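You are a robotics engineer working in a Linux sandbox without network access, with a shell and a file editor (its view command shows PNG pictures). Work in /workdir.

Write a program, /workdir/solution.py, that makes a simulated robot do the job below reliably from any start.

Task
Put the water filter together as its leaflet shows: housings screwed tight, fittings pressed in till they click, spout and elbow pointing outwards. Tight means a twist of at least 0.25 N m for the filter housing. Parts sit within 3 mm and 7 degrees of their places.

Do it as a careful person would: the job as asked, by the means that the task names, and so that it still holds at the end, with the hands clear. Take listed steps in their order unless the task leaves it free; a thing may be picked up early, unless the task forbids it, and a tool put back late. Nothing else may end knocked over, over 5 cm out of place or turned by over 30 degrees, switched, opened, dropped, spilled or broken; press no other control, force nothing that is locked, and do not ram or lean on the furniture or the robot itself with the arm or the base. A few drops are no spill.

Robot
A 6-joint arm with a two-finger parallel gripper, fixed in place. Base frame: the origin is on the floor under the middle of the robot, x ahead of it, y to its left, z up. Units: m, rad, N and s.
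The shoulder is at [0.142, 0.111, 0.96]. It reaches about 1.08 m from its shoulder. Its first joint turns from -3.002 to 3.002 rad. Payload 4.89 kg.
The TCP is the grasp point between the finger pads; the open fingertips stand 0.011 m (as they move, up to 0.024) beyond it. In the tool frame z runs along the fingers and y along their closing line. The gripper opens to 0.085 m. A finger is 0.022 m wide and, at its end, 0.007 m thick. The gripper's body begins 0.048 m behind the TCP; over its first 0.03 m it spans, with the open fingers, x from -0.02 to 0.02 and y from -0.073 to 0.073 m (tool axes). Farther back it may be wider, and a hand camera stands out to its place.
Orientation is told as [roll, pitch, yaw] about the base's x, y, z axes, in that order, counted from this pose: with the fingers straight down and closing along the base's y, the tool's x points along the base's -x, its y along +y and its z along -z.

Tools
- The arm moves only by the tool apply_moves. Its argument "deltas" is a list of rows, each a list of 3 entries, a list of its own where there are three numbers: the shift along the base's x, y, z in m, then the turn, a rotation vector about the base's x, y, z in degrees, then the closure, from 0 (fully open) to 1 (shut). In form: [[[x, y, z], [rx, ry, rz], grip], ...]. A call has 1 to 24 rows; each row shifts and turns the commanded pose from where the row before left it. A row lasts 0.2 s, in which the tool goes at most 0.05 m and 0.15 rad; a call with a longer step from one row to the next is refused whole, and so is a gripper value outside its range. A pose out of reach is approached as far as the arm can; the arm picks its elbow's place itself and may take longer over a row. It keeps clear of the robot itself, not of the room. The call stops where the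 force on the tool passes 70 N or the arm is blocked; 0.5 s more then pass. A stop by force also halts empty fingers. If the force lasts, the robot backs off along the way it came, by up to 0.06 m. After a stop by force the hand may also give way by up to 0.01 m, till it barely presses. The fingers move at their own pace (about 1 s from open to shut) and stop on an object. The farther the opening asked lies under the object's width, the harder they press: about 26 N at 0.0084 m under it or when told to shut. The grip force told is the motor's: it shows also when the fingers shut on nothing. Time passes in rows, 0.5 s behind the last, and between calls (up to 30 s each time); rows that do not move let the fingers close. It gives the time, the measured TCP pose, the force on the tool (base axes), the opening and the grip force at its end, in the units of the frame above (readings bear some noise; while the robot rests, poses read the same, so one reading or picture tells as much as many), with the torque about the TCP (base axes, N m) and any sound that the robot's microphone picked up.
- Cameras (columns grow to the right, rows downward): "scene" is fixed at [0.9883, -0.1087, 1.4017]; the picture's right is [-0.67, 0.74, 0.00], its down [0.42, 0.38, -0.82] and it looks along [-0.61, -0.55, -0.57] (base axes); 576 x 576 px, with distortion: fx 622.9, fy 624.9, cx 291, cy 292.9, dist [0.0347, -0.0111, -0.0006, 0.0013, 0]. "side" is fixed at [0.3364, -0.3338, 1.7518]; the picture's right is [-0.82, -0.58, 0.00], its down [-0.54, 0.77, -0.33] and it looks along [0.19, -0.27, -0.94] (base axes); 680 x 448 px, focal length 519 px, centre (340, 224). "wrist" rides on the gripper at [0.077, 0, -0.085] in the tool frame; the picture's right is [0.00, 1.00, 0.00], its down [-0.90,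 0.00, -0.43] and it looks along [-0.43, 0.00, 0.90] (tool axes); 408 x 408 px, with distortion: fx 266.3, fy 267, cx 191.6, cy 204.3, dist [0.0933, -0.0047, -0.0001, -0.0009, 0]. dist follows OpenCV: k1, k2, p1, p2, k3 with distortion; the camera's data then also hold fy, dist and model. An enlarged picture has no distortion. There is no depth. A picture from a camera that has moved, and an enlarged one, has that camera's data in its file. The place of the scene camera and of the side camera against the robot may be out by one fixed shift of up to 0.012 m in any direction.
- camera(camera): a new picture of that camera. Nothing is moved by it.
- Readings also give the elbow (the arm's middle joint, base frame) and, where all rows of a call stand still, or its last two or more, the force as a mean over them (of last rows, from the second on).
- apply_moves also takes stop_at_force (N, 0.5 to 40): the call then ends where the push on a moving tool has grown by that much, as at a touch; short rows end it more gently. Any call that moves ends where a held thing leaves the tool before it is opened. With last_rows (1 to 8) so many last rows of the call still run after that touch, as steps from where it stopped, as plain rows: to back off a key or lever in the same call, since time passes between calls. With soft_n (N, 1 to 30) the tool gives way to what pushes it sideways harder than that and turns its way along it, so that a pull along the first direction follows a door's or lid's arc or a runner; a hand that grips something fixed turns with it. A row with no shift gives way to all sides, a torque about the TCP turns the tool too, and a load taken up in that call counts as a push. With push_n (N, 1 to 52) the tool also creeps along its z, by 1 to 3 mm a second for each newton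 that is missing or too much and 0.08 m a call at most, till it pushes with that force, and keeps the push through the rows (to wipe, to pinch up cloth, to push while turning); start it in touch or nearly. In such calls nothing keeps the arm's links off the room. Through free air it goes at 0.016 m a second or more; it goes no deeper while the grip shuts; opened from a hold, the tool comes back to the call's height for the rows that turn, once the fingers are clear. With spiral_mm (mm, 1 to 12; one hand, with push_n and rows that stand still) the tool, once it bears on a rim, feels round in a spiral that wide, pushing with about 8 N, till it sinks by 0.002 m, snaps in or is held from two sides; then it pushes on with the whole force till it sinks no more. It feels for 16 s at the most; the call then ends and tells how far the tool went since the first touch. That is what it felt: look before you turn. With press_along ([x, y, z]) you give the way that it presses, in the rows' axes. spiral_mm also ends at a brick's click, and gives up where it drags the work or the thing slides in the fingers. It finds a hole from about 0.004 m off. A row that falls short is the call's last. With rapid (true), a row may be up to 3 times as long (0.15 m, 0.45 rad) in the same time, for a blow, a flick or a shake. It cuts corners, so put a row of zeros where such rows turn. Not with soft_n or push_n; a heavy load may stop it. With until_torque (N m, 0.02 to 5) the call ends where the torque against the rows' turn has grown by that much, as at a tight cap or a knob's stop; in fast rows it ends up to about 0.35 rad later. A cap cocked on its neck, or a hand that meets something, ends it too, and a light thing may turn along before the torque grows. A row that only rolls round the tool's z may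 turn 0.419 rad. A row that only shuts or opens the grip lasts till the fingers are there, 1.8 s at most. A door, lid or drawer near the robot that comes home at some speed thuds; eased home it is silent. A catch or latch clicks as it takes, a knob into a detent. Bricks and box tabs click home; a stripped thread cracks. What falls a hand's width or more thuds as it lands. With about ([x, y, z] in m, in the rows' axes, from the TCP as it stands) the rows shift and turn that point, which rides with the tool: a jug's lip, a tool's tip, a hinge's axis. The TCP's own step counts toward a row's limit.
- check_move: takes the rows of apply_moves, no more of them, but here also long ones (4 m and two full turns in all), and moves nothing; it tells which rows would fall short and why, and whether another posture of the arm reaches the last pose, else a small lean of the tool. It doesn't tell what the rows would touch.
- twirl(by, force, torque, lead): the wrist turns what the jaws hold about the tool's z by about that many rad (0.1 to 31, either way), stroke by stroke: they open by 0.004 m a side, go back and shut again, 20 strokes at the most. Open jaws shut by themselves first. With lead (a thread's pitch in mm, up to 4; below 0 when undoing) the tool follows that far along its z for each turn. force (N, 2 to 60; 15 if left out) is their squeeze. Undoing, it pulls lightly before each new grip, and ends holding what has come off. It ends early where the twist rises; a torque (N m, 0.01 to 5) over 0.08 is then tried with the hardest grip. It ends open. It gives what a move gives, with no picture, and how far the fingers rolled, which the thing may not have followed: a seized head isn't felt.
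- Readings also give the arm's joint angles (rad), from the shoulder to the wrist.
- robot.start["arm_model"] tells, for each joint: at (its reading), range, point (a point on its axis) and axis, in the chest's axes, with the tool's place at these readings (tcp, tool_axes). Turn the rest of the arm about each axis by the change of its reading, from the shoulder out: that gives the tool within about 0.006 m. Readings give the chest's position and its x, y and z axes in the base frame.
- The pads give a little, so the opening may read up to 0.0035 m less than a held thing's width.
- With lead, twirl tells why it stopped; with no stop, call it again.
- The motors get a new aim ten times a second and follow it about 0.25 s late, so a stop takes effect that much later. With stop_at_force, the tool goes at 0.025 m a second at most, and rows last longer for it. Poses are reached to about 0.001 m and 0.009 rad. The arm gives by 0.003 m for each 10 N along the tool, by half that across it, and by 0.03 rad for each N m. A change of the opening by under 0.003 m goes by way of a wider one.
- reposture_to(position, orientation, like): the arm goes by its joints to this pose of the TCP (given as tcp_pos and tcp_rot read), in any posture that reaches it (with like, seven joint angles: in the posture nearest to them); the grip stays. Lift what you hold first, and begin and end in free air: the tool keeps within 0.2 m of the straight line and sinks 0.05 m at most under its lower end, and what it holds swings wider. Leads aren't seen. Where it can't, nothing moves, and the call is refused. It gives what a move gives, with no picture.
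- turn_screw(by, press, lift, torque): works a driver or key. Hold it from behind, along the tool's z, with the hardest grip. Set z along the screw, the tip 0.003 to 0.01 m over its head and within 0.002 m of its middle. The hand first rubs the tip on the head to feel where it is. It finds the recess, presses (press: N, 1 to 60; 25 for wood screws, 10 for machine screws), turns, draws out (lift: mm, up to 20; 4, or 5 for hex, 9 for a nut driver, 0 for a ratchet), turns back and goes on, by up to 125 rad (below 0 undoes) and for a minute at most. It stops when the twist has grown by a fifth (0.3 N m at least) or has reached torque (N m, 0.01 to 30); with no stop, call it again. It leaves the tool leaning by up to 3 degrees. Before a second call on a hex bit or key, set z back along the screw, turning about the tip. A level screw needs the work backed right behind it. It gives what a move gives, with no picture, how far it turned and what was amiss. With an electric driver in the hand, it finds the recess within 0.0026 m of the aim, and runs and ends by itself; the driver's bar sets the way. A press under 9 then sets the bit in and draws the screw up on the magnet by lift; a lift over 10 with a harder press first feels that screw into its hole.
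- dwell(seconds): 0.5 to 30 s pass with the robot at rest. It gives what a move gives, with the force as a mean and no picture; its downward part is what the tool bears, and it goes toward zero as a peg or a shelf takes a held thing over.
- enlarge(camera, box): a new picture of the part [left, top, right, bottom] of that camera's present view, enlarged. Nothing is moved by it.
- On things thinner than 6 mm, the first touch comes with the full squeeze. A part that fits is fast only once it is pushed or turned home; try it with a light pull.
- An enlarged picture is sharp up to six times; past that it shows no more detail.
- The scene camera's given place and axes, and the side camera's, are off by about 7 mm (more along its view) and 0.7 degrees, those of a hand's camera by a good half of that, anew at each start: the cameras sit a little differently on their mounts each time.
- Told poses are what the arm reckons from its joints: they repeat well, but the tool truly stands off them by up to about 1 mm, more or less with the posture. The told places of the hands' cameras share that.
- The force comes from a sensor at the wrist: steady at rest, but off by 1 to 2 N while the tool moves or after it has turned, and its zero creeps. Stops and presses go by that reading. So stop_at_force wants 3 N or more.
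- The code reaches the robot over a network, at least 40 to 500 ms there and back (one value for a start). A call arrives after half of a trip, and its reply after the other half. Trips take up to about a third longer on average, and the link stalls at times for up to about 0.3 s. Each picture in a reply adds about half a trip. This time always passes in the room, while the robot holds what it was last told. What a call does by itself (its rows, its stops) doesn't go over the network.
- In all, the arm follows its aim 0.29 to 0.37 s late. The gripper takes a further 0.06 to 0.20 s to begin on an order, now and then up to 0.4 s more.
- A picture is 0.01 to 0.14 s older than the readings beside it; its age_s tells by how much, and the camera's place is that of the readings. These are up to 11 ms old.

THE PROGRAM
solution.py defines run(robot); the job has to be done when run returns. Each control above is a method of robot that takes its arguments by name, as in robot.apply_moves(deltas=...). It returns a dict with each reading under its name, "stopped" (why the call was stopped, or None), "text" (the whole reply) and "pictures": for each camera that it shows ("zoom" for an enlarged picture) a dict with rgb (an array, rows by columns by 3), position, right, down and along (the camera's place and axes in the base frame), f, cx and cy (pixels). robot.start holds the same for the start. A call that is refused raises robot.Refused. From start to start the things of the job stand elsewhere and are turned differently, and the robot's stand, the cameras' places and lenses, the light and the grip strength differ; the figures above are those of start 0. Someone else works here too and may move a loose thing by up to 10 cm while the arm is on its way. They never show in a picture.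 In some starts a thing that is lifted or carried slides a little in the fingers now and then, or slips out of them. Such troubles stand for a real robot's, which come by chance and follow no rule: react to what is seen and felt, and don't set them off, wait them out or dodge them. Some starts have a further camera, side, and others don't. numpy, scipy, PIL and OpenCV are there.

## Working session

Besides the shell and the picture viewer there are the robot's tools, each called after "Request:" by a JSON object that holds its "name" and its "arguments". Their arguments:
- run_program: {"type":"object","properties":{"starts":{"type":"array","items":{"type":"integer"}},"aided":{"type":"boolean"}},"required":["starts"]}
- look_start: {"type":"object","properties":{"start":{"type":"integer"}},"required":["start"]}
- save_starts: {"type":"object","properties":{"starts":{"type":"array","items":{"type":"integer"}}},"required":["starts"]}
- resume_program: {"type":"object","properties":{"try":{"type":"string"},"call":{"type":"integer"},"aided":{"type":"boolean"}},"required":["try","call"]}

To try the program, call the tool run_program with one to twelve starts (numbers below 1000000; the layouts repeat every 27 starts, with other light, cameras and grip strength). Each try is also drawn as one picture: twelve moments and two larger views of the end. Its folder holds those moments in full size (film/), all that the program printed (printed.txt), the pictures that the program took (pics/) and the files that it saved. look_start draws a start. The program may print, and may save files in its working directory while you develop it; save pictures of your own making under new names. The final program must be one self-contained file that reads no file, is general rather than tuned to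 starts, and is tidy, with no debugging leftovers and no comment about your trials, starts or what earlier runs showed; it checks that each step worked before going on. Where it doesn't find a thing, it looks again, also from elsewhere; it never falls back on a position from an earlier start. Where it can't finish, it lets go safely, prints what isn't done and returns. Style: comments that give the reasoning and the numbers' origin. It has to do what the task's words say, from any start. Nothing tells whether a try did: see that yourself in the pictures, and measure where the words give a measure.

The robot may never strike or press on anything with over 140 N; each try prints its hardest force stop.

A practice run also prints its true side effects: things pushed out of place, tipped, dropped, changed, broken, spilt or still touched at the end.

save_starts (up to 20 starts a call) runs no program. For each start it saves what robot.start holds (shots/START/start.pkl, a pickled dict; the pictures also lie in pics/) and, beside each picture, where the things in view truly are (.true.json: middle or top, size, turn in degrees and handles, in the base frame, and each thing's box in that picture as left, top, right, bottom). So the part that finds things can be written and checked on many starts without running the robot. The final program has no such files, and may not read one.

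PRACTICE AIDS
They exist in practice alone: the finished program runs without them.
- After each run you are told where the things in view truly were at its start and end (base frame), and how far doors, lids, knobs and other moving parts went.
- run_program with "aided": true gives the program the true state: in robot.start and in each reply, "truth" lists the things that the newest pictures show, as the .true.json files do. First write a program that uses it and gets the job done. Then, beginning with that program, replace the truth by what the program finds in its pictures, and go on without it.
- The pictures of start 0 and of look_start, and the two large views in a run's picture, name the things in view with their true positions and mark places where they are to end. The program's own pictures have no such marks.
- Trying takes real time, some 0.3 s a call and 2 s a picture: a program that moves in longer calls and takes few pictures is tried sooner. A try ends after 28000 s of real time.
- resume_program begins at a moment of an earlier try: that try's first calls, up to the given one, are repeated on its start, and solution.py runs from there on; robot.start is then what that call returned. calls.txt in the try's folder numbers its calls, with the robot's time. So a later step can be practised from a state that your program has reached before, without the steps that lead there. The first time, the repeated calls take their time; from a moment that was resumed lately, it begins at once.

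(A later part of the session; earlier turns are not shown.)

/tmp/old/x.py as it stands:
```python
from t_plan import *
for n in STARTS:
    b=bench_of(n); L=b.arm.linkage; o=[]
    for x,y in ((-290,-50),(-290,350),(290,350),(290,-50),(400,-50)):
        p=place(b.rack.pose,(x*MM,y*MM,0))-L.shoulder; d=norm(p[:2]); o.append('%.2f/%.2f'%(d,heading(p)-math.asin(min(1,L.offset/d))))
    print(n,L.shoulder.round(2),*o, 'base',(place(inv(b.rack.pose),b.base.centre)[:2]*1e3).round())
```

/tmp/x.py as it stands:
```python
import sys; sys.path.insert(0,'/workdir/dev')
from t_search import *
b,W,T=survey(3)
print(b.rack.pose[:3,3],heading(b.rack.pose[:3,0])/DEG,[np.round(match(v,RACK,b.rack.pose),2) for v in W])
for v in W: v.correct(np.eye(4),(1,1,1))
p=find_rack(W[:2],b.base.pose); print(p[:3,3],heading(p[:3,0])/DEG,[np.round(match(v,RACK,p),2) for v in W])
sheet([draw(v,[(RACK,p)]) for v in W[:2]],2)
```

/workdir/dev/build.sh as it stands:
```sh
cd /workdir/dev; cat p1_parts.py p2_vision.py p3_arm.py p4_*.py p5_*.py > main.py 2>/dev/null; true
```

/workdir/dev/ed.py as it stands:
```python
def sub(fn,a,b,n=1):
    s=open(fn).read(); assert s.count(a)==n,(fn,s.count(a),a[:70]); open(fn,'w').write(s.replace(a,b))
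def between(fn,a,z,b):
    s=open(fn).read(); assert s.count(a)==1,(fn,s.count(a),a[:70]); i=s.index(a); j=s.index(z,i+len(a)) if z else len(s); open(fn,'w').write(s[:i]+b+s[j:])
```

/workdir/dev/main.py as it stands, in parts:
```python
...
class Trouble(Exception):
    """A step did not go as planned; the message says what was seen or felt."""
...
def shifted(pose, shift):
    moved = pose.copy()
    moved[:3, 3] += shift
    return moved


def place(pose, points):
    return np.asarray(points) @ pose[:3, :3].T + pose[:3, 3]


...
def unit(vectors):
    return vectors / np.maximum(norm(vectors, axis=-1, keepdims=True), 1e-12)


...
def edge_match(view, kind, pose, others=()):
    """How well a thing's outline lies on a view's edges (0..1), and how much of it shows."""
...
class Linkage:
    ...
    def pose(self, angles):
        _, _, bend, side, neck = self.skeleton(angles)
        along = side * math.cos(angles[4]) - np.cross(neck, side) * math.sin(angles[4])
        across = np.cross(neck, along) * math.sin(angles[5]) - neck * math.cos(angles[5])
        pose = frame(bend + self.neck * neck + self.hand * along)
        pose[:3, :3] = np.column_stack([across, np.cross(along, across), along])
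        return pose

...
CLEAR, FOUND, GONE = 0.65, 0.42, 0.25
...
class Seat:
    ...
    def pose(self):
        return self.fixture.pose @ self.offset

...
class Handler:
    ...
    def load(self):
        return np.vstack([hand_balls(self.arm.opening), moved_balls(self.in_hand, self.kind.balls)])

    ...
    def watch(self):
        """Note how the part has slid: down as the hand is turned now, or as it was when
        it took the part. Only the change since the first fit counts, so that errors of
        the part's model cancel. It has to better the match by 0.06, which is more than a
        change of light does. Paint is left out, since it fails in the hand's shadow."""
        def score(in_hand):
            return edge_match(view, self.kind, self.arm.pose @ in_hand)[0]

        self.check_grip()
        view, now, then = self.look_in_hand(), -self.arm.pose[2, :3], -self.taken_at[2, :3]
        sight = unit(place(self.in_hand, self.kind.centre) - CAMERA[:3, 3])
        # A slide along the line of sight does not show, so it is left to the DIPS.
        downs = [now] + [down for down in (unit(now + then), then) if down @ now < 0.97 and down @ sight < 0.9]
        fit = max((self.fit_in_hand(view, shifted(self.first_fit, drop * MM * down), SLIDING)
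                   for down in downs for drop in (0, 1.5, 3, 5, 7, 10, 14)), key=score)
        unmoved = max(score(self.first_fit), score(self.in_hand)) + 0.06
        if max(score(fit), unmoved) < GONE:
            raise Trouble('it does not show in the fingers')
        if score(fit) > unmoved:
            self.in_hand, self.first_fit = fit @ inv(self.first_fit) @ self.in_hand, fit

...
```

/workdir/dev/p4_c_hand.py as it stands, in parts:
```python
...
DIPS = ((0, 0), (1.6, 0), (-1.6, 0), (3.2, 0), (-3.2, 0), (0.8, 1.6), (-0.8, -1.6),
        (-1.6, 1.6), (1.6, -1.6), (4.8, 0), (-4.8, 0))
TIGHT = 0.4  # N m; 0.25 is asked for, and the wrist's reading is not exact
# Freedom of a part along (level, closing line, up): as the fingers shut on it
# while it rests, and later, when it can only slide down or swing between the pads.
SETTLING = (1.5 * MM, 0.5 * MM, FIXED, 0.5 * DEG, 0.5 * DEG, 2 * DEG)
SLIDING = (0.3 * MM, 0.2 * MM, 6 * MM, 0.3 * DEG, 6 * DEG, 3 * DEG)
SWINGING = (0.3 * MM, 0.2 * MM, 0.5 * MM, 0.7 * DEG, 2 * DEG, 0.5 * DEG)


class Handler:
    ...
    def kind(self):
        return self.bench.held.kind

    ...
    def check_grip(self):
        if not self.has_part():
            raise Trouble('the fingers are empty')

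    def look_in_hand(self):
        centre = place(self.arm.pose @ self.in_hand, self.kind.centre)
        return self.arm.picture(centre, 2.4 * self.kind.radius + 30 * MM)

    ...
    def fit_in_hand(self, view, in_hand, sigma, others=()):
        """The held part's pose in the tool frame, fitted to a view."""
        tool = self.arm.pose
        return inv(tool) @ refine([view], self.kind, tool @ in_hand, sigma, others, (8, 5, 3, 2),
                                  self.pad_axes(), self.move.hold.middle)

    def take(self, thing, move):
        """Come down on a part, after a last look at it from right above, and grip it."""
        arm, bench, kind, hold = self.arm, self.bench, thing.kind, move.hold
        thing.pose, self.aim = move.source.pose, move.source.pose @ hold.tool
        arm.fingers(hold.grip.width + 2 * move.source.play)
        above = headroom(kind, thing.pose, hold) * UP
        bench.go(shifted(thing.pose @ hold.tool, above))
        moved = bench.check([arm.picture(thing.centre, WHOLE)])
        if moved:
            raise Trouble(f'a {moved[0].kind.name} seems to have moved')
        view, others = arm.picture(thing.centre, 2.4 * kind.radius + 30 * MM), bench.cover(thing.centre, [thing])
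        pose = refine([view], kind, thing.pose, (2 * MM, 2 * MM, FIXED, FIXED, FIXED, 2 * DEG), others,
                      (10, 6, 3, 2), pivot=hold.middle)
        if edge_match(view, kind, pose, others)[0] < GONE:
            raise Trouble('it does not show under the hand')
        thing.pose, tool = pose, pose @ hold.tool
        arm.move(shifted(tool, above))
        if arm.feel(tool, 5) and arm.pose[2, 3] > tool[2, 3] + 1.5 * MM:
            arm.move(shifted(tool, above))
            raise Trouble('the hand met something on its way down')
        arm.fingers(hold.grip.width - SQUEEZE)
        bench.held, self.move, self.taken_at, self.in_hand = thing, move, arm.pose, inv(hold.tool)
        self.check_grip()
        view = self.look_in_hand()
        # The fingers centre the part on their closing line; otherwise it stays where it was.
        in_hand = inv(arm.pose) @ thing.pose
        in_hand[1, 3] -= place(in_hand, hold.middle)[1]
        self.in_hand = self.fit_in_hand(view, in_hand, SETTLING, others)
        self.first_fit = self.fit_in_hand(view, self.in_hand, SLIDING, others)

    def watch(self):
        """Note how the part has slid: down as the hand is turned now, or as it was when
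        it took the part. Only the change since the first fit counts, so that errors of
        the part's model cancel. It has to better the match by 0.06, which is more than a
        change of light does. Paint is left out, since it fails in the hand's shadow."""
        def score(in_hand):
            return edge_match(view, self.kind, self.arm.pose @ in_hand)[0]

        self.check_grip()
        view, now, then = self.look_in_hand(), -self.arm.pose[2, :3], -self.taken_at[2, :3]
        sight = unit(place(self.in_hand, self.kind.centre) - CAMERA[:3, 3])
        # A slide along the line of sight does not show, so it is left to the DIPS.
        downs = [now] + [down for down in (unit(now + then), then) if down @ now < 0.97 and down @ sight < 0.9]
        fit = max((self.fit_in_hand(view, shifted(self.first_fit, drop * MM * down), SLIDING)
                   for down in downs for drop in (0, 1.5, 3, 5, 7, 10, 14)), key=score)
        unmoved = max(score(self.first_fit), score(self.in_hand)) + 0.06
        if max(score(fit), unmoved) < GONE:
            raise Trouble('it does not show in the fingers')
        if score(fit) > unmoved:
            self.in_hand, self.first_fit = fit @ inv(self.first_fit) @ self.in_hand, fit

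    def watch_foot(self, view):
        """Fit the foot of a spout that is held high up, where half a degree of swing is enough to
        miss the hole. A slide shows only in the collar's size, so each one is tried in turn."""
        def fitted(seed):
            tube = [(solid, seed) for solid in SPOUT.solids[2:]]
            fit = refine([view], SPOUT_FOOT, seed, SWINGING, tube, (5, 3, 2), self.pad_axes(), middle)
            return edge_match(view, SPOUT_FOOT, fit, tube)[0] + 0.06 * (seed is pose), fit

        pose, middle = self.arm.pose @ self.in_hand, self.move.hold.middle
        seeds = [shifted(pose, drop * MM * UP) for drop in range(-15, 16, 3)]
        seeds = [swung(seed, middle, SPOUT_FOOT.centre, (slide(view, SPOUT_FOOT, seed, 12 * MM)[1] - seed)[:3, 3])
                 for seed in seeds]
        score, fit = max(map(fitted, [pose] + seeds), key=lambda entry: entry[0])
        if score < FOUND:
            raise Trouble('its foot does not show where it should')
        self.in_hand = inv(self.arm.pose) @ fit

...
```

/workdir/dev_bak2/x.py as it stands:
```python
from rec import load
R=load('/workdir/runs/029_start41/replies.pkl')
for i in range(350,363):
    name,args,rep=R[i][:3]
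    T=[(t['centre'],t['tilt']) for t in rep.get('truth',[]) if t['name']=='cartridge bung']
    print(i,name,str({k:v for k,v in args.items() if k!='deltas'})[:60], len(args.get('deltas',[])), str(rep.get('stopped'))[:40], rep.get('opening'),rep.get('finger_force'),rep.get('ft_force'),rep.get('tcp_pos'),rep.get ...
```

```bash
cd /workdir/dev; cat p4_a_bench.py
```

```text
# --------------------------------------------------------------------------
# The bench: where everything is
# --------------------------------------------------------------------------

# The loose things, tall ones first since they hide the others.
LOOSE = [HOUSING] * 3 + list(CARTRIDGES.values()) + [BLOCK, SPOUT, METER, VALVE, STOPPER, ELBOW] \
    + [BUNG] * 3 + [SEAL] * 3
MOVED_BY = 0.10  # how far someone else may move a loose thing
# The workplace in the rack's frame (mm), with +y towards the base: the spots to look
# at, which cover the mat and its rim, and the corner that the next job's board of rods
# takes up. The hand keeps out of that corner even if the board is not made out.
SURVEY = ((-330, 50), (-330, 280), (-50, 300), (230, 280), (230, 50), (-50, 30))
RODS_AT = (-388, 198)
FRONT_EDGE = -75 * MM  # the y at which the bench ends
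# What the other jobs keep beside the mat, as (x range, y range, top).
FURNITURE = [((-900, -470), (-80, 700), 70), ((-455, -405), (15, 75), 22), ((410, 900), (80, 700), 170)]
# The x ranges in which the leaflets may stand, this job's in the middle, and the least
# y of their feet. They lean back at 56 degrees.
LEAFLETS, LEAFLET_FOOT = ((-900, -430), (-350, 280), (400, 900)), 385
# Levels of support, which is about the share of an outline that the pictures confirm.
# Two thirds leave no doubt, clutter can supply up to 0.4 by chance, and even deep shadow
# leaves a true outline more than a quarter.
CLEAR, FOUND, GONE = 0.65, 0.42, 0.25


class Bench:
    """Keeps the poses of the fixtures and of all loose things up to date."""

    def __init__(self, arm):
        self.arm = arm
        self.base, self.rack, self.rods = Thing(BASE), Thing(RACK), Thing(RODS)
        self.things = [Thing(kind) for kind in LOOSE]
        self.block = self.things[LOOSE.index(BLOCK)]
        self.held, self.leaflet = None, None
        self.refuted = []  # (kind, spot) where a close look showed no such thing
        self.mishaps = []  # tool poses that have led to trouble with the present part

    def known(self, without=()):
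        return [thing for thing in [self.base, self.rack, self.rods] + self.things
                if thing.pose is not None and thing is not self.held and thing not in without]

    def lost(self):
        return [thing for thing in self.things if thing.pose is None]

    def loose(self):
        return [thing for thing in self.known() if thing in self.things and not thing.mounted]

    def neighbours(self, thing, spot):
        """The other loose parts within the hand's width of a spot, nearest first."""
        near = [other for other in self.loose() if other is not thing and other.kind.grips
                and norm((other.centre - spot)[:2]) < 0.13]
        return sorted(near, key=lambda other: norm((other.centre - spot)[:2]))

    def on_top(self, thing, pose):
        """The loose parts that lie on or over a part at that pose."""
        found = []
        for other in self.neighbours(thing, pose[:3, 3]):
            column = Obstacles()
            column.add_thing(other)
            # A seal on its way up catches under any head that it so much as grazes.
            overhangs = thing.kind is SEAL and other.kind.stem and tilt(other.pose) < 150 * DEG
            least = 1 * MM if overhangs else -1.5 * MM
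            if other.heights[1] > pose[2, 3] and column.gap(moved_balls(pose, thing.kind.balls)) < least:
                found.append(other)
        return found

    # ---- Moving about

    def furniture(self):
        """(pose, x range, y range, top) of boxes for what stands round the mat. A leaflet
        is a flight of steps, and this job's takes up its whole range if it was not made out."""
        sheets = [(self.rack.pose @ at_mm(0, LEAFLET_FOOT), xs) for xs in LEAFLETS]
        if self.leaflet is not None:
            sheets[1] = (self.leaflet @ at_mm(0, -2), (-218, 218))
        depths = (0, 4, 10, 18, 28, 40, 55, 70, 90, 110, 135, 165)
        return [(self.rack.pose, *box) for box in FURNITURE] + [
            (pose, xs, (near, 300), 1.6 * far) for pose, xs in sheets for near, far in zip(depths, depths[1:])]

    def obstacles(self, without=()):
        """All that is known to be in the hand's way."""
        found = Obstacles()
        for thing in self.known(without):
            found.add_thing(thing)
        if self.rack.pose is not None:
            for pose, (x0, x1), (y0, y1), top in self.furniture():
                found.add(pose @ at_mm((x0 + x1) / 2, (y0 + y1) / 2),
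                          (x1 - x0) / 2 * MM, (y1 - y0) / 2 * MM, 0, TABLE + top * MM)
        return found

    def whereabouts(self, moved_by=0.0):
        """Where the loose things could be if someone has moved them that far. A lost
        thing could be anywhere, even on a fixture, so it counts as a blanket."""
        found = Obstacles()
        for thing in self.loose():
            if thing.kind is not SPOUT:
                found.add(frame(thing.centre), 0, 0, moved_by + 30 * MM, thing.heights[1])
        for thing in self.lost():
            found.add(frame(), 1.5, 1.5, 0, TABLE + BLOCK_TOP * MM + thing.kind.height)
        return found

    def way(self, pose, load=None):
        """Rows to a pose, if possible above all that may have been moved, or None."""
        load = hand_balls(self.arm.opening) if load is None else load
        obstacles = self.obstacles()
        for wary in (self.whereabouts(MOVED_BY), self.whereabouts(), None):
            rows = self.arm.route(pose, obstacles, load, wary)
            if rows:
                return rows
        return None

    def go(self, pose, load=None):
        rows = self.way(pose, load)
        stopped = self.arm.follow(rows) if rows else 'found no free way for the arm'
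        if stopped:
            raise Trouble(stopped)

    def viewpoints(self, target, distance, slant, unlike):
        """Free tool poses that show a target from that distance, best first. The
        line of sight should be `slant` off the vertical, and the camera should be
        turned otherwise than in the views `unlike`. Until it is known where the wall
        and its lamps are, the hand stays on the near side of the target."""
        linkage = self.arm.linkage
        now, away = linkage.joints(self.arm.pose), unit((target - linkage.shoulder) * (1, 1, 0))
        ranked = []
        for yaw, pitch in itertools.product(range(0, 360, 15), (37, 25, 12, 0, -12, -25)):
            tool = frame(yaw=yaw * DEG, pitch=pitch * DEG) @ DOWN
            camera = tool @ CAMERA
            sight = camera[:3, :3] @ unit(np.array([0, -0.2, 1]))  # clear of the fingers
            tool = shifted(tool, target - distance * sight - camera[:3, 3])
            angles = linkage.allowed(tool)
            if angles is not None and (linkage.lamp is not None or (tool[:3, 3] - target) @ away < 30 * MM):
                alike = sum(max(0, 0.35 + 0.65 * camera[:3, 0] @ view.axes[:, 0]) ** 2 for view in unlike)
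                cost = (abs(math.acos(-sight[2]) - slant) + 0.4 * alike
                        + (0.05 * np.abs(angles - now).max() if now is not None else 0))
                ranked.append((cost, len(ranked), tool, angles))
        obstacles, blanket, hand = self.obstacles(), self.whereabouts(), hand_balls(self.arm.opening)
        for _, _, tool, angles in sorted(ranked):
            balls = np.vstack(self.arm.body(tool, angles, hand))
            if min(obstacles.gap(balls), blanket.gap(balls), over_table(balls)) > 20 * MM:
                yield tool

    def look(self, target, distance, span=None, slant=0.0, unlike=(), at=None):
        """A picture of a target, `span` wide if that is given, from where most of the
        thing `at` shows. Where no viewpoint is free, it is taken from farther off."""
        others = self.cover(target, [at])
        for least, far in itertools.product((0.7, 0), distance * np.array([1, 1.2, 1.45, 1.75, 2.1])):
            for tool in itertools.islice(self.viewpoints(target, far, slant, unlike), 40):
                if at and 1 - hidden((tool @ CAMERA)[:3, 3], place(at.pose, at.kind.balls[:, :3]),
                                     others).mean() < least:
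                    continue
                if self.way(tool):
                    self.go(tool)
                    return self.arm.picture(target, span)
        raise Trouble('found no viewpoint')

    # ---- The first look round

    def guess_base(self):
        """Where the fixed cameras see the base, or else the spot they are aimed at."""
        pictures = self.arm.robot.start['pictures']
        views = [View(pictures[name]) for name in ('scene', 'side') if name in pictures]
        for view in views:
            pose = find_base(view)
            if pose is not None:
                return pose[:3, 3]
        return views[0].on_level(views[0].middle, TABLE)

    def find_fixtures(self):
        """Find the base and the rack from high up; returns the views taken."""
        guess = self.guess_base()
        for spot in np.vstack([guess, guess + circle(200, 0, count=6)]):
            views = [self.look(spot, 0.48)]
            self.base.pose = find_base(views[0])
            if self.base.pose is not None:
                break
        else:
            raise Trouble('found no filter base')
        for _ in range(4):
            views.append(self.look(self.base.pose[:3, 3], 0.48, unlike=views))
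            self.rack.pose = find_rack(views, self.base.pose)
            if self.rack.pose is not None:
                self.arm.linkage.lamp = place(self.rack.pose, LAMP_AT)
                return views
        raise Trouble('found no rack')

    def survey_views(self, shift=(0, 0), distance=0.40):
        views = []
        for spot in np.add(SURVEY, shift):
            views.append(self.look(place(self.rack.pose, (*spot * MM, 0)), distance, unlike=views[-1:]))
        return views

    def tune_camera(self, views):
        arm = self.arm
        arm.mount, self.base.pose = calibrate(views, self.base.pose, posed(self.loose()))
        for view in views:
            view.correct(arm.mount, view.gains)
        arm.gains = white_gains(views, self.base.pose)
        for view in views:
            view.correct(arm.mount, arm.gains)
        # In a view that shows only part of it, the rack fits as well when shifted by a hole.
        fits = [self.weigh(views, RACK, self.rack.pose @ at_mm(x, 0), [self.rack], span=25 * MM)
                for x in range(-104, 105, 52)]
        self.rack.pose = max(fits, key=lambda entry: entry[0])[1]
        arm.linkage.lamp = place(self.rack.pose, LAMP_AT)

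    def explore(self):
        """Find everything, and calibrate the hand camera on the base."""
        views = self.find_fixtures() + self.survey_views()
        self.tune_camera(views)
        corner = self.rack.pose @ at_mm(*RODS_AT)
        score, pose = self.weigh(views, RODS, corner, span=50 * MM)
        self.rods.pose = pose if score > GONE else corner
        self.search(self.whole_plan(views), closely=False)
        # Views from nearer by tell a shift of the camera from a tilt.
        near = []
        for _ in range(3):
            near.append(self.look(self.base.centre, 0.22, slant=15 * DEG, unlike=near))
        self.tune_camera(views + near)
        self.leaflet = find_leaflet(views, self.rack.pose)
        self.search(self.whole_plan(views))
        self.recover()

    def follow_base(self):
        """Find the base anew, since it is free to slide, and take the mounted parts along."""
        base, views = self.base, []
        for _ in range(2):
            views.append(self.look(base.centre, 0.27, 0.33, 12 * DEG, views, base))
        score, pose = self.weigh(views, BASE, base.pose, [base], span=20 * MM)
        if score < FOUND:
            views.append(self.look(base.centre, 0.40))
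            seed = find_base(views[-1])
            score, pose = self.weigh(views, BASE, base.pose if seed is None else seed, [base], span=20 * MM)
        if score > FOUND:
            motion = pose @ inv(base.pose)
            for thing in [base] + [thing for thing in self.things if thing.mounted]:
                thing.pose = motion @ thing.pose

    # ---- Finding things

    def cover(self, spot, without=()):
        """The solids that may hide something at a spot, from up to 55 degrees off the vertical."""
        return posed(thing for thing in self.known(without) if norm((thing.centre - spot)[:2])
                     < thing.kind.radius + max(0.12, 1.4 * (thing.heights[1] - spot[2])))

    def weigh(self, views, kind, seed, without=(), sigma=ON_FLAT, span=4 * MM):
        """The support for a thing near a seed pose and its fitted pose, from the
        views that show it best."""
        middle = place(seed, kind.centre)
        others = self.cover(middle, without)
        shares = [outline(view, kind, seed, others)[2] * view.scale(middle) ** 0.3
                  if view.inside(view.project(middle), -20) else 0 for view in views]
        chosen = [views[index] for index in np.argsort(shares)[::-1][:4] if shares[index] > 0.4 * max(shares)]
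        if not chosen:
            return 0.0, seed
        pose = slide(chosen[0], kind, seed, span, others)[1]
        pose = refine(chosen, kind, pose, sigma, others, (6, 4, 3, 2))
        return support(chosen, kind, pose, others), pose

    def sunk(self, kind, pose):
        """Points of a thing at a pose, and how deep they would be in the bench or a fixture.
        The stem of a standing part is left out, since it may be in a hole."""
        fixtures = Obstacles()
        for thing in self.known([thing for thing in self.loose() if thing is not self.block]):
            fixtures.add_thing(thing)
        points = kind.balls[:, :3]
        if kind.stem and stands(pose):
            points = np.vstack([points[points[:, 2] > kind.stem], kind.stem * UP])
        points = place(pose, points)
        return points, fixtures.sunk(points)

    def propped(self, kind, pose):
        """How a long thing would lie if one end of it is on a low fixture: tipped so that
        all of it is borne and its middle is as low as can be. A list of one pose, or none."""
        points, depths = self.sunk(kind, pose)
        if not 3 * MM < depths.max() < (BLOCK_TOP + 5) * MM:
            return []
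        middle = points.mean(axis=0)
        plane = np.column_stack([np.ones(len(points)), (points - middle)[:, :2]])
        rise, along_x, along_y = linprog((1, 0, 0), -plane, -depths, bounds=(-0.4, 0.4)).x
        return [twist(rise * UP, (along_y, -along_x, 0), middle) @ pose]

    def lodgings(self, kind, pose):
        """The poses in which a thing that seems to rest there on the bench may truly
        be: on the bench, on a fixture, or hung by its shoulder in a hole or on an edge."""
        pose = shifted(pose, (TABLE - place(pose, kind.points)[:, 2].min()) * UP)
        if kind.radius > 40 * MM and abs(pose[2, 2]) < 0.5:
            return [pose] + self.propped(kind, pose)
        for fixture in self.known([thing for thing in self.things if thing is not self.block]):
            half_x, half_y, top = fixture.kind.solids[0].points.max(axis=0)
            x, y, _ = place(inv(fixture.pose), place(pose, kind.centre))
            outside = max(abs(x) - half_x, abs(y) - half_y)
            if outside > 12 * MM or fixture.kind is kind:
                continue
            if kind is BLOCK or fixture is self.base and any(
                    math.hypot(x / MM - u, y / MM - v) < radius
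                    for sites, radius in ((NECKS, 24), (PORTS, 13)) for u, v in sites.values()):
                return []
            lifts = [lift for lift, may in ((0.0, outside > -4 * MM), (top, outside < 4 * MM)) if may]
            if kind.stem and tilt(pose) < 0.1 and (outside > 0 or fixture is not self.base):
                lifts.append(top - kind.stem)
            return [shifted(pose, lift * UP) for lift in lifts]
        return [pose]

    def candidates(self, plan, kind, count, without=()):
        """(support, pose) of the likeliest things of a kind in a plan, best first."""
        attitudes = kind.attitudes[kind is SPOUT:]  # the spout cannot stand by itself
        seeds = [pose for attitude in attitudes for seed in plan.seeds(kind, attitude, count)
                 for pose in self.lodgings(kind, seed)]
        found = [self.weigh(plan.views, kind, seed, without) for seed in seeds]
        if kind is SPOUT and self.block.pose is not None:
            found += self.leanings(plan.views, place(self.block.pose, BLOCK_TOP * MM * UP), without)
        if kind is BLOCK and sum(score > FOUND for score, _ in found) > 1:
            # Any brownish oblong looks like the block, but only the block has the spout in it.
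            return sorted(found, key=lambda entry: -entry[0] - max(
                score for score, _ in self.leanings(plan.views, place(entry[1], BLOCK_TOP * MM * UP), without)))
        return sorted(found, key=lambda entry: -entry[0])

    def strays(self, views, kind):
        """(support, pose) of the likeliest places where a thing may have fallen on the base,
        best first. There it can lean at any slant, on the bench, the plate, a neck or a cartridge."""
        if kind.is_round:
            attitudes = [(pitch, 0) for pitch in range(0, 181 if ON_HEAD in kind.attitudes else 91, 30)]
        else:
            attitudes = [ON_SIDE, (-90, 0), *itertools.product((-45, 0, 45), range(0, 360, 45))]
        found = []
        for level in (0, PLATE_TOP, 45) + (NECK_TOP + CARTRIDGE_TOP - 5,) * (kind is BUNG):
            plan = Plan(views, self.base.pose @ at_mm(0, 0, level), 0.16 + kind.radius, 0.09 + kind.radius)
            seeds = [seed for attitude in attitudes for seed in plan.seeds(kind, attitude, 1 + LOOSE.count(kind))]
            found += [self.weigh(views, kind, seed, sigma=FREE) for seed in seeds
                      if not self.ruled_out(kind, seed, slack=12 * MM)]
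        return sorted((entry for entry in found if not self.ruled_out(kind, entry[1])), key=lambda entry: -entry[0])

    def whole_plan(self, views, shift=(0, 0)):
        return Plan(views, self.rack.pose @ at_mm(-60, 170) @ at_mm(*shift), 0.50, 0.28)

    def ruled_out(self, kind, pose, without=(), slack=6 * MM):
        """Whether a pose is sunk in a fixture, afloat in the air, or taken by something else.
        What seems to stand on its head over a hole of the rack has the same outline as
        what hangs in that hole."""
        balls = moved_balls(pose, kind.balls)
        if kind.grips and (self.sunk(kind, pose)[1].max() > slack
                           or over_table(balls) > slack and self.obstacles(without).gap(balls) > slack):
            return True
        middle = place(pose, kind.centre)
        x, y, _ = place(inv(self.rack.pose), middle) / MM
        if tilt(pose) > 160 * DEG and any(math.hypot(x - hole, y) < 4 for hole in WIDE_HOLES + NARROW_HOLES):
            return True
        if any(x0 < x < x1 and y0 < y < y1 for (x0, x1), (y0, y1), _ in FURNITURE):
            return True
        for thing in self.known([self.base, self.rack, self.rods, *without]):
            nested = kind is not thing.kind and ({kind, thing.kind} & {SEAL, BLOCK, SPOUT}
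                                                 or kind is HOUSING and thing.mounted)
            if not nested and norm(thing.centre - middle) < 0.45 * (kind.radius + thing.kind.radius):
                return True
        return False

    def search(self, plan, closely=True, fallen=False):
        """Give the lost things the best places that a plan shows for them. `closely`
        takes in doubtful places too, and has every place stand up to a close look.
        The spout always gets one: it is the tallest part and the faintest."""
        for kind in dict.fromkeys(thing.kind for thing in self.lost()):
            wanted = [thing for thing in self.lost() if thing.kind is kind]
            places = self.candidates(plan, kind, 3 + LOOSE.count(kind))
            clear = [pose for score, pose in places if score > CLEAR and not self.ruled_out(kind, pose)]
            if fallen and kind not in (BLOCK, SPOUT) and not clear:
                places = sorted(places + self.strays(plan.views, kind)[:6], key=lambda entry: -entry[0])
            for score, pose in places:
                middle = place(pose, kind.centre)
                refuted = any(other is kind and norm(spot - middle) < 12 * MM for other, spot in self.refuted)
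                if wanted and score > (GONE if closely and not refuted else FOUND) and not self.ruled_out(kind, pose):
                    wanted[-1].pose = self.study(Thing(kind, pose)) if closely or kind is SPOUT else pose
                    if wanted[-1].pose is None:
                        self.refuted.append((kind, middle))
                    else:
                        wanted.pop()

    def check(self, views):
        """Mark as lost the loose things that the views should show but do not, and return
        them. One that has been missed twice is taken to be just hard to see."""
        missing = []
        for thing in self.loose():
            others = self.cover(thing.centre, [thing])
            showing = [view for view in views if view.inside(view.project(thing.centre))
                       and unit(view.eye - thing.centre)[2] > math.cos(55 * DEG)
                       and outline(view, thing.kind, thing.pose, others)[2] > 0.6]
            if showing and thing.missed < 2 and self.weigh(showing, thing.kind, thing.pose, [thing])[0] < GONE:
                thing.was_at, thing.pose = thing.centre, None
                thing.missed += 1
                missing.append(thing)
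        return missing

    def recover(self, needed=None):
        """Find whatever has newly got lost or is `needed`: about its last place, then all
        over the bench and the next one, then from other viewpoints. Its neighbours are
        checked too, since a fall may have upset them."""
        if not any(thing.was_at is not None or needed in (None, thing.kind) for thing in self.lost()):
            return
        for thing in self.lost():
            if thing.pose is None and thing.was_at is not None:
                spot, views = np.append(thing.was_at[:2], TABLE), []
                for _ in range(2):
                    views.append(self.look(spot, 0.30, slant=12 * DEG, unlike=views))
                self.check(views)
                self.search(Plan(views, frame(spot), 0.17, 0.17), fallen=True)
        for shift, distance in (((-60, 40), 0.36), ((260, -90), 0.36), ((60, -50), 0.33), ((0, 0), 0.33)):
            if self.lost():
                views = self.survey_views(shift, distance)
                self.check(views)
                self.search(self.whole_plan(views, shift), fallen=True)
        for thing in self.lost():
            thing.was_at = None
        self.refuted = []

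    def confirm(self, thing):
        thing.was_at, thing.pose = thing.centre, self.study(thing)
        if thing.pose is None:
            raise Trouble(f'the {thing.kind.name} is not where it was')

    def guesses(self, views, thing, rests, sigma):
        """(support, pose) from trying these rests at each turn, about where a thing seems to be."""
        kind, others, found = thing.kind, self.cover(thing.centre, [thing]), []
        for rest in rests:
            yaws = [0] if kind.is_round and abs(rest[2, 2]) > 0.99 else range(0, 360, 20)
            tries = [slide(view, kind, pose, 12 * MM, others) for yaw in yaws for view in views
                     for pose in self.lodgings(kind, frame(thing.centre, yaw * DEG) @ rest)]
            tries.sort(key=lambda entry: -entry[0])
            found += [self.weigh(views, kind, pose, [thing], sigma) for _, pose in tries[:4]]
        return found

    def leanings(self, views, rim, without):
        """(support, pose) of the spout as it may stand in a hole with that rim. Its bow is
        sought at each turn, which tells how it leans; its own weight tips it by up to 10 degrees."""
        tries, pivot = [], STEM * MM * UP
        for yaw, pitch in itertools.product(range(0, 360, 10), (1, 8)):
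            pose = frame(rim, yaw * DEG, pitch * DEG) @ frame(-pivot)
            for view in views:
                score, seen = slide(view, SPOUT_BOW, pose, 25 * MM)
                tries.append((score, swung(pose, pivot, SPOUT_BOW.centre[2] * UP, (seen - pose)[:3, 3])))
        poses = [pose for _, pose in sorted(tries, key=lambda entry: -entry[0])[:30]]
        poses.sort(key=lambda pose: -sum(slide(view, SPOUT, pose, 2 * MM)[0] for view in views))
        return [self.weigh(views, SPOUT, pose, without, LEANING, 0) for pose in poses[:6]]

    def study(self, thing):
        """A thing's exact pose from two close-ups, or None if they do not show it there."""
        kind, middle = thing.kind, thing.centre
        span, views = 2.6 * kind.radius + 40 * MM, []
        for _ in range(2):
            views.append(self.look(middle, 0.19 + kind.radius, span, 22 * DEG, views, at=thing))
        plan = Plan(views, frame((*middle[:2], thing.heights[0])), 0.5 * span, 0.5 * span, span / 110)

        def possible(entries):
            return sorted((entry for entry in entries if not self.ruled_out(kind, entry[1], [thing])
                           and norm(place(entry[1], kind.centre) - middle) < kind.radius + 15 * MM),
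                          key=lambda entry: -entry[0])

        found = possible(self.candidates(plan, kind, 2, [thing]) + [self.weigh(views, kind, thing.pose, [thing])])
        if kind is SPOUT and stands(thing.pose):
            found += self.leanings(views, place(thing.pose, STEM * MM * UP), [thing])
        elif not found or found[0][0] < CLEAR:
            found = possible(found + self.guesses(views, thing, kind.rests, ON_FLAT))
            if not found or found[0][0] < CLEAR:  # a tipped pose has to be clear, and borne by something
                found += [(score, pose) for score, pose in self.guesses(views, thing, kind.tipped, PROPPED)
                          if score > CLEAR and self.obstacles([thing]).gap(moved_balls(pose, kind.balls)) < 4 * MM]
        for _, flat in possible(found)[:4]:
            # The arm's error of 1 mm at each viewpoint shows as a small false height.
            score, pose = self.weigh(views, kind, flat, [thing], ABOUT_FLAT, 0)
            if abs(pose[2, 3] - flat[2, 3]) < 2.5 * MM:
                found.append((score, shifted(pose, (flat[2, 3] - pose[2, 3]) * UP)))
            # It may also lean on something, if that explains the pictures clearly better.
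            in_hole = kind is SPOUT and stands(flat)
            score, pose = self.weigh(views, kind, flat, [thing], LEANING if in_hole else PROPPED, 0)
            before, after = place(flat, kind.points)[:, 2], place(pose, kind.points)[:, 2]
            if in_hole or all(abs(flat[2, 2] - rest[2, 2]) > 1e-5 for rest in kind.rests):
                found.append((score, pose))
            elif np.abs(after - before).max() > 2.5 * MM and after.min() > TABLE - 1 * MM:
                found.append((score - 0.06, pose))
        return next((pose for score, pose in possible(found) if score > FOUND), None)
```

```bash
cd /workdir/dev; cat x.py; echo ------; cat y.py; ls -la /tmp/cases*
```

```text
from tools import *
import collections
kinds=[BASE,RACK,RODS]+LOOSE
W=pickle.load(open(f'/tmp/cases{sys.argv[1]}.pkl','rb'))[0]; res=[]
for w in W:
    S=w['S']; k=kinds[S['held']]; v=View(w['pic'],S['mount'],S['gains']); v.hand=[(s,S['pose']) for s in hand_solids(S['opening'])]
    tool=S['pose']; closing=tool[:3,1]; level=unit(np.cross(closing,UP)); axes=np.column_stack([level,closing,np.cross(level,closing)])
    fit=lambda ih,sg:inv(tool)@refine([v],k,tool@ih,sg,(),(8,5,3,2),axes,S['middle']); score=lambda ih:edge_match(v,k,tool@ih)[0]
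    now,then=-tool[2,:3],-w['taken'][2,:3]; sight=unit(place(S['in_hand'],k.centre)-CAMERA[:3,3]); ff=S['first_fit']
    downs=[now]+[d for d in (unit(now+then),then) if d@now<.97 and d@sight<.9]
    seeds=[shifted(ff,drop*MM*d) for d in downs for drop in (0,1.5,3,5,7,10,14)]
    fits=[max((fit(s,sg) for s in seeds),key=score) for sg in (SLIDING,(.3*MM,.2*MM,6*MM,.3*DEG,.3*DEG,.3*DEG),(.3*MM,.2*MM,6*MM,.3*DEG,1.5*DEG,.5*DEG))]
    res.append(dict(run=w['run'],n=w['n'],k=k.name.split()[-1],un=max(score(ff),score(S['in_hand'])),sc=[score(f) for f in fits],truth=w['truth'],
        poses=[(place(p,k.centre),tilt(p)/DEG,p[:3,3]) for p in [tool@S['in_hand']]+[tool@f@inv(ff)@S['in_hand'] for f in fits]]))
pickle.dump(res,open(f'/tmp/res{sys.argv[1]}.pkl','wb'))
------
import pickle,numpy as np
R=sum((pickle.load(open(f'/tmp/res{x}.pkl','rb')) for x in 'ab'),[])
def old(r): return 1 if r['sc'][0]>r['un']+.06 else 0
def nested(m,j=1):
    def f(r):
        i,s=(j+1,r['sc'][j]) if r['sc'][j]>r['un']+.06 else (0,r['un'])
        return 1 if r['sc'][0]>max(s,r['sc'][j])+m else i
    return f
rules={'none':lambda r:0,'old':old,'slide only':nested(9),'nest.06':nested(.06),'nest.12':nested(.12),'nest.2':nested(.2),'stiff':nested(9,2),'stiff.12':nested(.12,2)}
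for grp in ('elbow','rest'):
  for name,f in rules.items():
    E=np.array([[np.linalg.norm((p[0]-r['truth']['centre'])[:2])*1e3,(p[0][2]-r['truth']['centre'][2])*1e3,p[1]-r['truth']['tilt']] for r in R if (r['k']=='elbow')==(grp=='elbow') for p in [r['poses'][f(r)]]])
    print(grp,'%-10s'%name,len(E),'rms xy,z,tilt',np.sqrt((E**2).mean(0)).round(2),'xy>2:',(E[:,0]>2).sum(),'z>2.5:',(abs(E[:,1])>2.5).sum(),'tilt>2.5:',(abs(E[:,2])>2.5).sum())
-rw-r--r-- 1 agent agent 232157843 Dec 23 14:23 /tmp/casesa.pkl
-rw-r--r-- 1 agent agent 148918446 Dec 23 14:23 /tmp/casesb.pkl
```

```bash
cd /workdir/dev; cat > y.py <<'E'
import pickle,numpy as np
R=sum((pickle.load(open(f'/tmp/res{x}.pkl','rb')) for x in 'ab'),[])
def old(r): return 1 if r['sc'][0]>r['un']+.06 else 0
def nested(m,j=1):
    def f(r):
        i,s=(j+1,r['sc'][j]) if r['sc'][j]>r['un']+.06 else (0,r['un'])
        return 1 if r['sc'][0]>max(s,r['sc'][j])+m else i
    return f
rules={'old':old,'nest.12':nested(.12),'nest.15':nested(.15),'nest.2':nested(.2)}
for grp in sorted({r['k'] for r in R}):
  for name,f in rules.items():
    E=np.array([[np.linalg.norm((p[0]-r['truth']['centre'])[:2])*1e3,(p[0][2]-r['truth']['centre'][2])*1e3,p[1]-r['truth']['tilt']] for r in R if r['k']==grp for p in [r['poses'][f(r)]]])
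    print('%-10s'%grp,'%-8s'%name,len(E),'rms',np.sqrt((E**2).mean(0)).round(2),'xy>2:',(E[:,0]>2).sum(),'z>2.5:',(abs(E[:,1])>2.5).sum(),'tilt>2.5:',(abs(E[:,2])>2.5).sum())
E
python3 y.py
```

```text
bung       old      126 rms [0.94 0.69 1.62] xy>2: 2 z>2.5: 1 tilt>2.5: 10
bung       nest.12  126 rms [0.95 0.7  1.44] xy>2: 2 z>2.5: 1 tilt>2.5: 8
bung       nest.15  126 rms [0.95 0.7  1.44] xy>2: 2 z>2.5: 1 tilt>2.5: 8
bung       nest.2   126 rms [0.95 0.7  1.44] xy>2: 2 z>2.5: 1 tilt>2.5: 8
cartridge  old      117 rms [ 1.18  0.89 16.64] xy>2: 2 z>2.5: 1 tilt>2.5: 1
cartridge  nest.12  117 rms [ 1.19  0.88 16.64] xy>2: 2 z>2.5: 1 tilt>2.5: 1
cartridge  nest.15  117 rms [ 1.19  0.88 16.64] xy>2: 2 z>2.5: 1 tilt>2.5: 1
cartridge  nest.2   117 rms [ 1.19  0.88 16.64] xy>2: 2 z>2.5: 1 tilt>2.5: 1
elbow      old      98 rms [1.36 1.24 1.65] xy>2: 7 z>2.5: 5 tilt>2.5: 13
elbow      nest.12  98 rms [1.4  1.25 1.32] xy>2: 9 z>2.5: 5 tilt>2.5: 8
elbow      nest.15  98 rms [1.43 1.32 1.28] xy>2: 9 z>2.5: 5 tilt>2.5: 7
elbow      nest.2   98 rms [1.46 1.32 1.14] xy>2: 9 z>2.5: 5 tilt>2.5: 6
housing    old      118 rms [0.91 0.65 0.6 ] xy>2: 0 z>2.5: 0 tilt>2.5: 0
housing    nest.12  118 rms [0.91 0.65 0.6 ] xy>2: 0 z>2.5: 0 tilt>2.5: 0
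housing    nest.15  118 rms [0.91 0.65 0.6 ] xy>2: 0 z>2.5: 0 tilt>2.5: 0
housing    nest.2   118 rms [0.91 0.65 0.6 ] xy>2: 0 z>2.5: 0 tilt>2.5: 0
meter      old      39 rms [0.91 0.34 0.54] xy>2: 0 z>2.5: 0 tilt>2.5: 0
meter      nest.12  39 rms [0.91 0.34 0.56] xy>2: 0 z>2.5: 0 tilt>2.5: 0
meter      nest.15  39 rms [0.91 0.34 0.56] xy>2: 0 z>2.5: 0 tilt>2.5: 0
meter      nest.2   39 rms [0.91 0.34 0.56] xy>2: 0 z>2.5: 0 tilt>2.5: 0
seal       old      123 rms [0.97 1.43 0.95] xy>2: 0 z>2.5: 3 tilt>2.5: 2
seal       nest.12  123 rms [0.97 1.39 0.85] xy>2: 0 z>2.5: 2 tilt>2.5: 1
seal       nest.15  123 rms [0.97 1.39 0.85] xy>2: 0 z>2.5: 2 tilt>2.5: 1
seal       nest.2   123 rms [0.97 1.43 0.75] xy>2: 0 z>2.5: 2 tilt>2.5: 0
stopper    old      41 rms [1.02 0.43 0.89] xy>2: 0 z>2.5: 0 tilt>2.5: 1
stopper    nest.12  41 rms [1.02 0.42 0.86] xy>2: 1 z>2.5: 0 tilt>2.5: 1
stopper    nest.15  41 rms [1.02 0.42 0.86] xy>2: 1 z>2.5: 0 tilt>2.5: 1
stopper    nest.2   41 rms [1.02 0.42 0.86] xy>2: 1 z>2.5: 0 tilt>2.5: 1
```

```bash
cd /workdir; cp -r dev dev_bak5 2>/dev/null; cd dev; python3 - <<'E'
from ed import *
fn='p4_c_hand.py'
sub(fn,'''# Freedom of a part along (level, closing line, up): as the fingers shut on it
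# while it rests, and later, when it can only slide down or swing between the pads.
SETTLING = (1.5 * MM, 0.5 * MM, FIXED, 0.5 * DEG, 0.5 * DEG, 2 * DEG)
SLIDING = (0.3 * MM, 0.2 * MM, 6 * MM, 0.3 * DEG, 6 * DEG, 3 * DEG)
SWINGING = (0.3 * MM, 0.2 * MM, 0.5 * MM, 0.7 * DEG, 2 * DEG, 0.5 * DEG)
''','''# Freedom of a part along (level, closing line, up): as the fingers shut on it while
# it rests, and later, when it can only slide down between the pads, swing there, or both.
SETTLING = (1.5 * MM, 0.5 * MM, FIXED, 0.5 * DEG, 0.5 * DEG, 2 * DEG)
SLIDING = (0.3 * MM, 0.2 * MM, 6 * MM, 0.3 * DEG, 0.3 * DEG, 0.3 * DEG)
SWINGING = (0.3 * MM, 0.2 * MM, 0.5 * MM, 0.7 * DEG, 2 * DEG, 0.5 * DEG)
SLIPPING = (0.3 * MM, 0.2 * MM, 6 * MM, 0.3 * DEG, 6 * DEG, 3 * DEG)
''')
sub(fn,"self.first_fit = self.fit_in_hand(view, self.in_hand, SLIDING, others)","self.first_fit = self.fit_in_hand(view, self.in_hand, SLIPPING, others)")
between(fn,'''        """Note how the part has slid: down as''','''    def watch_foot''','''        """Note how the part has slid: down as the hand is turned now, or as it was when
        it took the part. Only the change since the first fit counts, so that errors of
        the part's model cancel. A slide has to better the match by 0.06, which is more than
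        a change of light does, and a swing by 0.15 more, since a small outline fits shadows
        when it is free to turn. Paint is left out, since it fails in the hand's shadow."""
        def score(in_hand):
            return edge_match(view, self.kind, self.arm.pose @ in_hand)[0]

        self.check_grip()
        view, now, then = self.look_in_hand(), -self.arm.pose[2, :3], -self.taken_at[2, :3]
        sight = unit(place(self.in_hand, self.kind.centre) - CAMERA[:3, 3])
        # A slide along the line of sight does not show, so it is left to the DIPS.
        downs = [now] + [down for down in (unit(now + then), then) if down @ now < 0.97 and down @ sight < 0.9]
        seeds = [shifted(self.first_fit, drop * MM * down) for down in downs for drop in (0, 1.5, 3, 5, 7, 10, 14)]
        best, fit = max(score(self.first_fit), score(self.in_hand)), self.first_fit
        for freedom, margin in ((SLIDING, 0.06), (SLIPPING, 0.15)):
            trial = max((self.fit_in_hand(view, seed, freedom) for seed in seeds), key=score)
            if score(trial) > best + margin:
                fit = trial
            best = max(best, score(trial))
        if best < GONE - 0.06 * (fit is self.first_fit):
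            raise Trouble('it does not show in the fingers')
        self.in_hand, self.first_fit = fit @ inv(self.first_fit) @ self.in_hand, fit

''')
E
sed -n '/def watch(self)/,/def watch_foot/p' p4_c_hand.py; cat ed.py
```

```text
    def watch(self):
        """Note how the part has slid: down as the hand is turned now, or as it was when
        it took the part. Only the change since the first fit counts, so that errors of
        the part's model cancel. A slide has to better the match by 0.06, which is more than
        a change of light does, and a swing by 0.15 more, since a small outline fits shadows
        when it is free to turn. Paint is left out, since it fails in the hand's shadow."""
        def score(in_hand):
            return edge_match(view, self.kind, self.arm.pose @ in_hand)[0]

        self.check_grip()
        view, now, then = self.look_in_hand(), -self.arm.pose[2, :3], -self.taken_at[2, :3]
        sight = unit(place(self.in_hand, self.kind.centre) - CAMERA[:3, 3])
        # A slide along the line of sight does not show, so it is left to the DIPS.
        downs = [now] + [down for down in (unit(now + then), then) if down @ now < 0.97 and down @ sight < 0.9]
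        seeds = [shifted(self.first_fit, drop * MM * down) for down in downs for drop in (0, 1.5, 3, 5, 7, 10, 14)]
        best, fit = max(score(self.first_fit), score(self.in_hand)), self.first_fit
        for freedom, margin in ((SLIDING, 0.06), (SLIPPING, 0.15)):
            trial = max((self.fit_in_hand(view, seed, freedom) for seed in seeds), key=score)
            if score(trial) > best + margin:
                fit = trial
            best = max(best, score(trial))
        if best < GONE - 0.06 * (fit is self.first_fit):
            raise Trouble('it does not show in the fingers')
        self.in_hand, self.first_fit = fit @ inv(self.first_fit) @ self.in_hand, fit

    def watch_foot(self, view):
def sub(fn,a,b,n=1):
    s=open(fn).read(); assert s.count(a)==n,(fn,s.count(a),a[:70]); open(fn,'w').write(s.replace(a,b))
def between(fn,a,z,b):
    s=open(fn).read(); assert s.count(a)==1,(fn,s.count(a),a[:70]); i=s.index(a); j=s.index(z,i+len(a)) if z else len(s); open(fn,'w').write(s[:i]+b+s[j:])
```

```bash
cd /workdir/dev; python3 - <<'E'
from ed import *
fn='p4_c_hand.py'
sub(fn,"        best, fit = max(score(self.first_fit), score(self.in_hand)), self.first_fit\n","        unmoved = max(score(self.first_fit), score(self.in_hand))\n        best, fit = unmoved, self.first_fit\n")
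sub(fn,"        if best < GONE - 0.06 * (fit is self.first_fit):\n","        if max(best, unmoved + 0.06) < GONE:\n")
E
sh build.sh; python3 -c "import main"; grep -n "SLIDING\|SLIPPING" main.py; cat ../solution.py; cat t_sum.sh
```

```text
2133:SLIDING = (0.3 * MM, 0.2 * MM, 6 * MM, 0.3 * DEG, 0.3 * DEG, 0.3 * DEG)
2135:SLIPPING = (0.3 * MM, 0.2 * MM, 6 * MM, 0.3 * DEG, 6 * DEG, 3 * DEG)
2216:        self.first_fit = self.fit_in_hand(view, self.in_hand, SLIPPING, others)
2235:        for freedom, margin in ((SLIDING, 0.06), (SLIPPING, 0.15)):
import sys; sys.path.insert(0,'/workdir/dev')
import devrun
def run(robot):
    devrun.full(robot)
# usage: t_sum.sh run : troubles, slides and repeated presses
for d in /workdir/runs/$1_start*; do echo "== $(basename $d)"; awk '/ take /{t=$4" "$5; n=0} /TROUBLE|check lost|dragged|Traceback|Error/{print} / press /{ if ($0 ~ / press (4|6|8|10)[ .]/) n++; if(n==3) print $1, "3+ presses", t} /watch/{split($0,a,"slid \\["); split(a[2],b,"[] ]"); if (b[1]^2+b[2]^2+b[3]^2>6) print}' $d/log.txt | sed 's/  */ /g' | cut -c1-140; done
```

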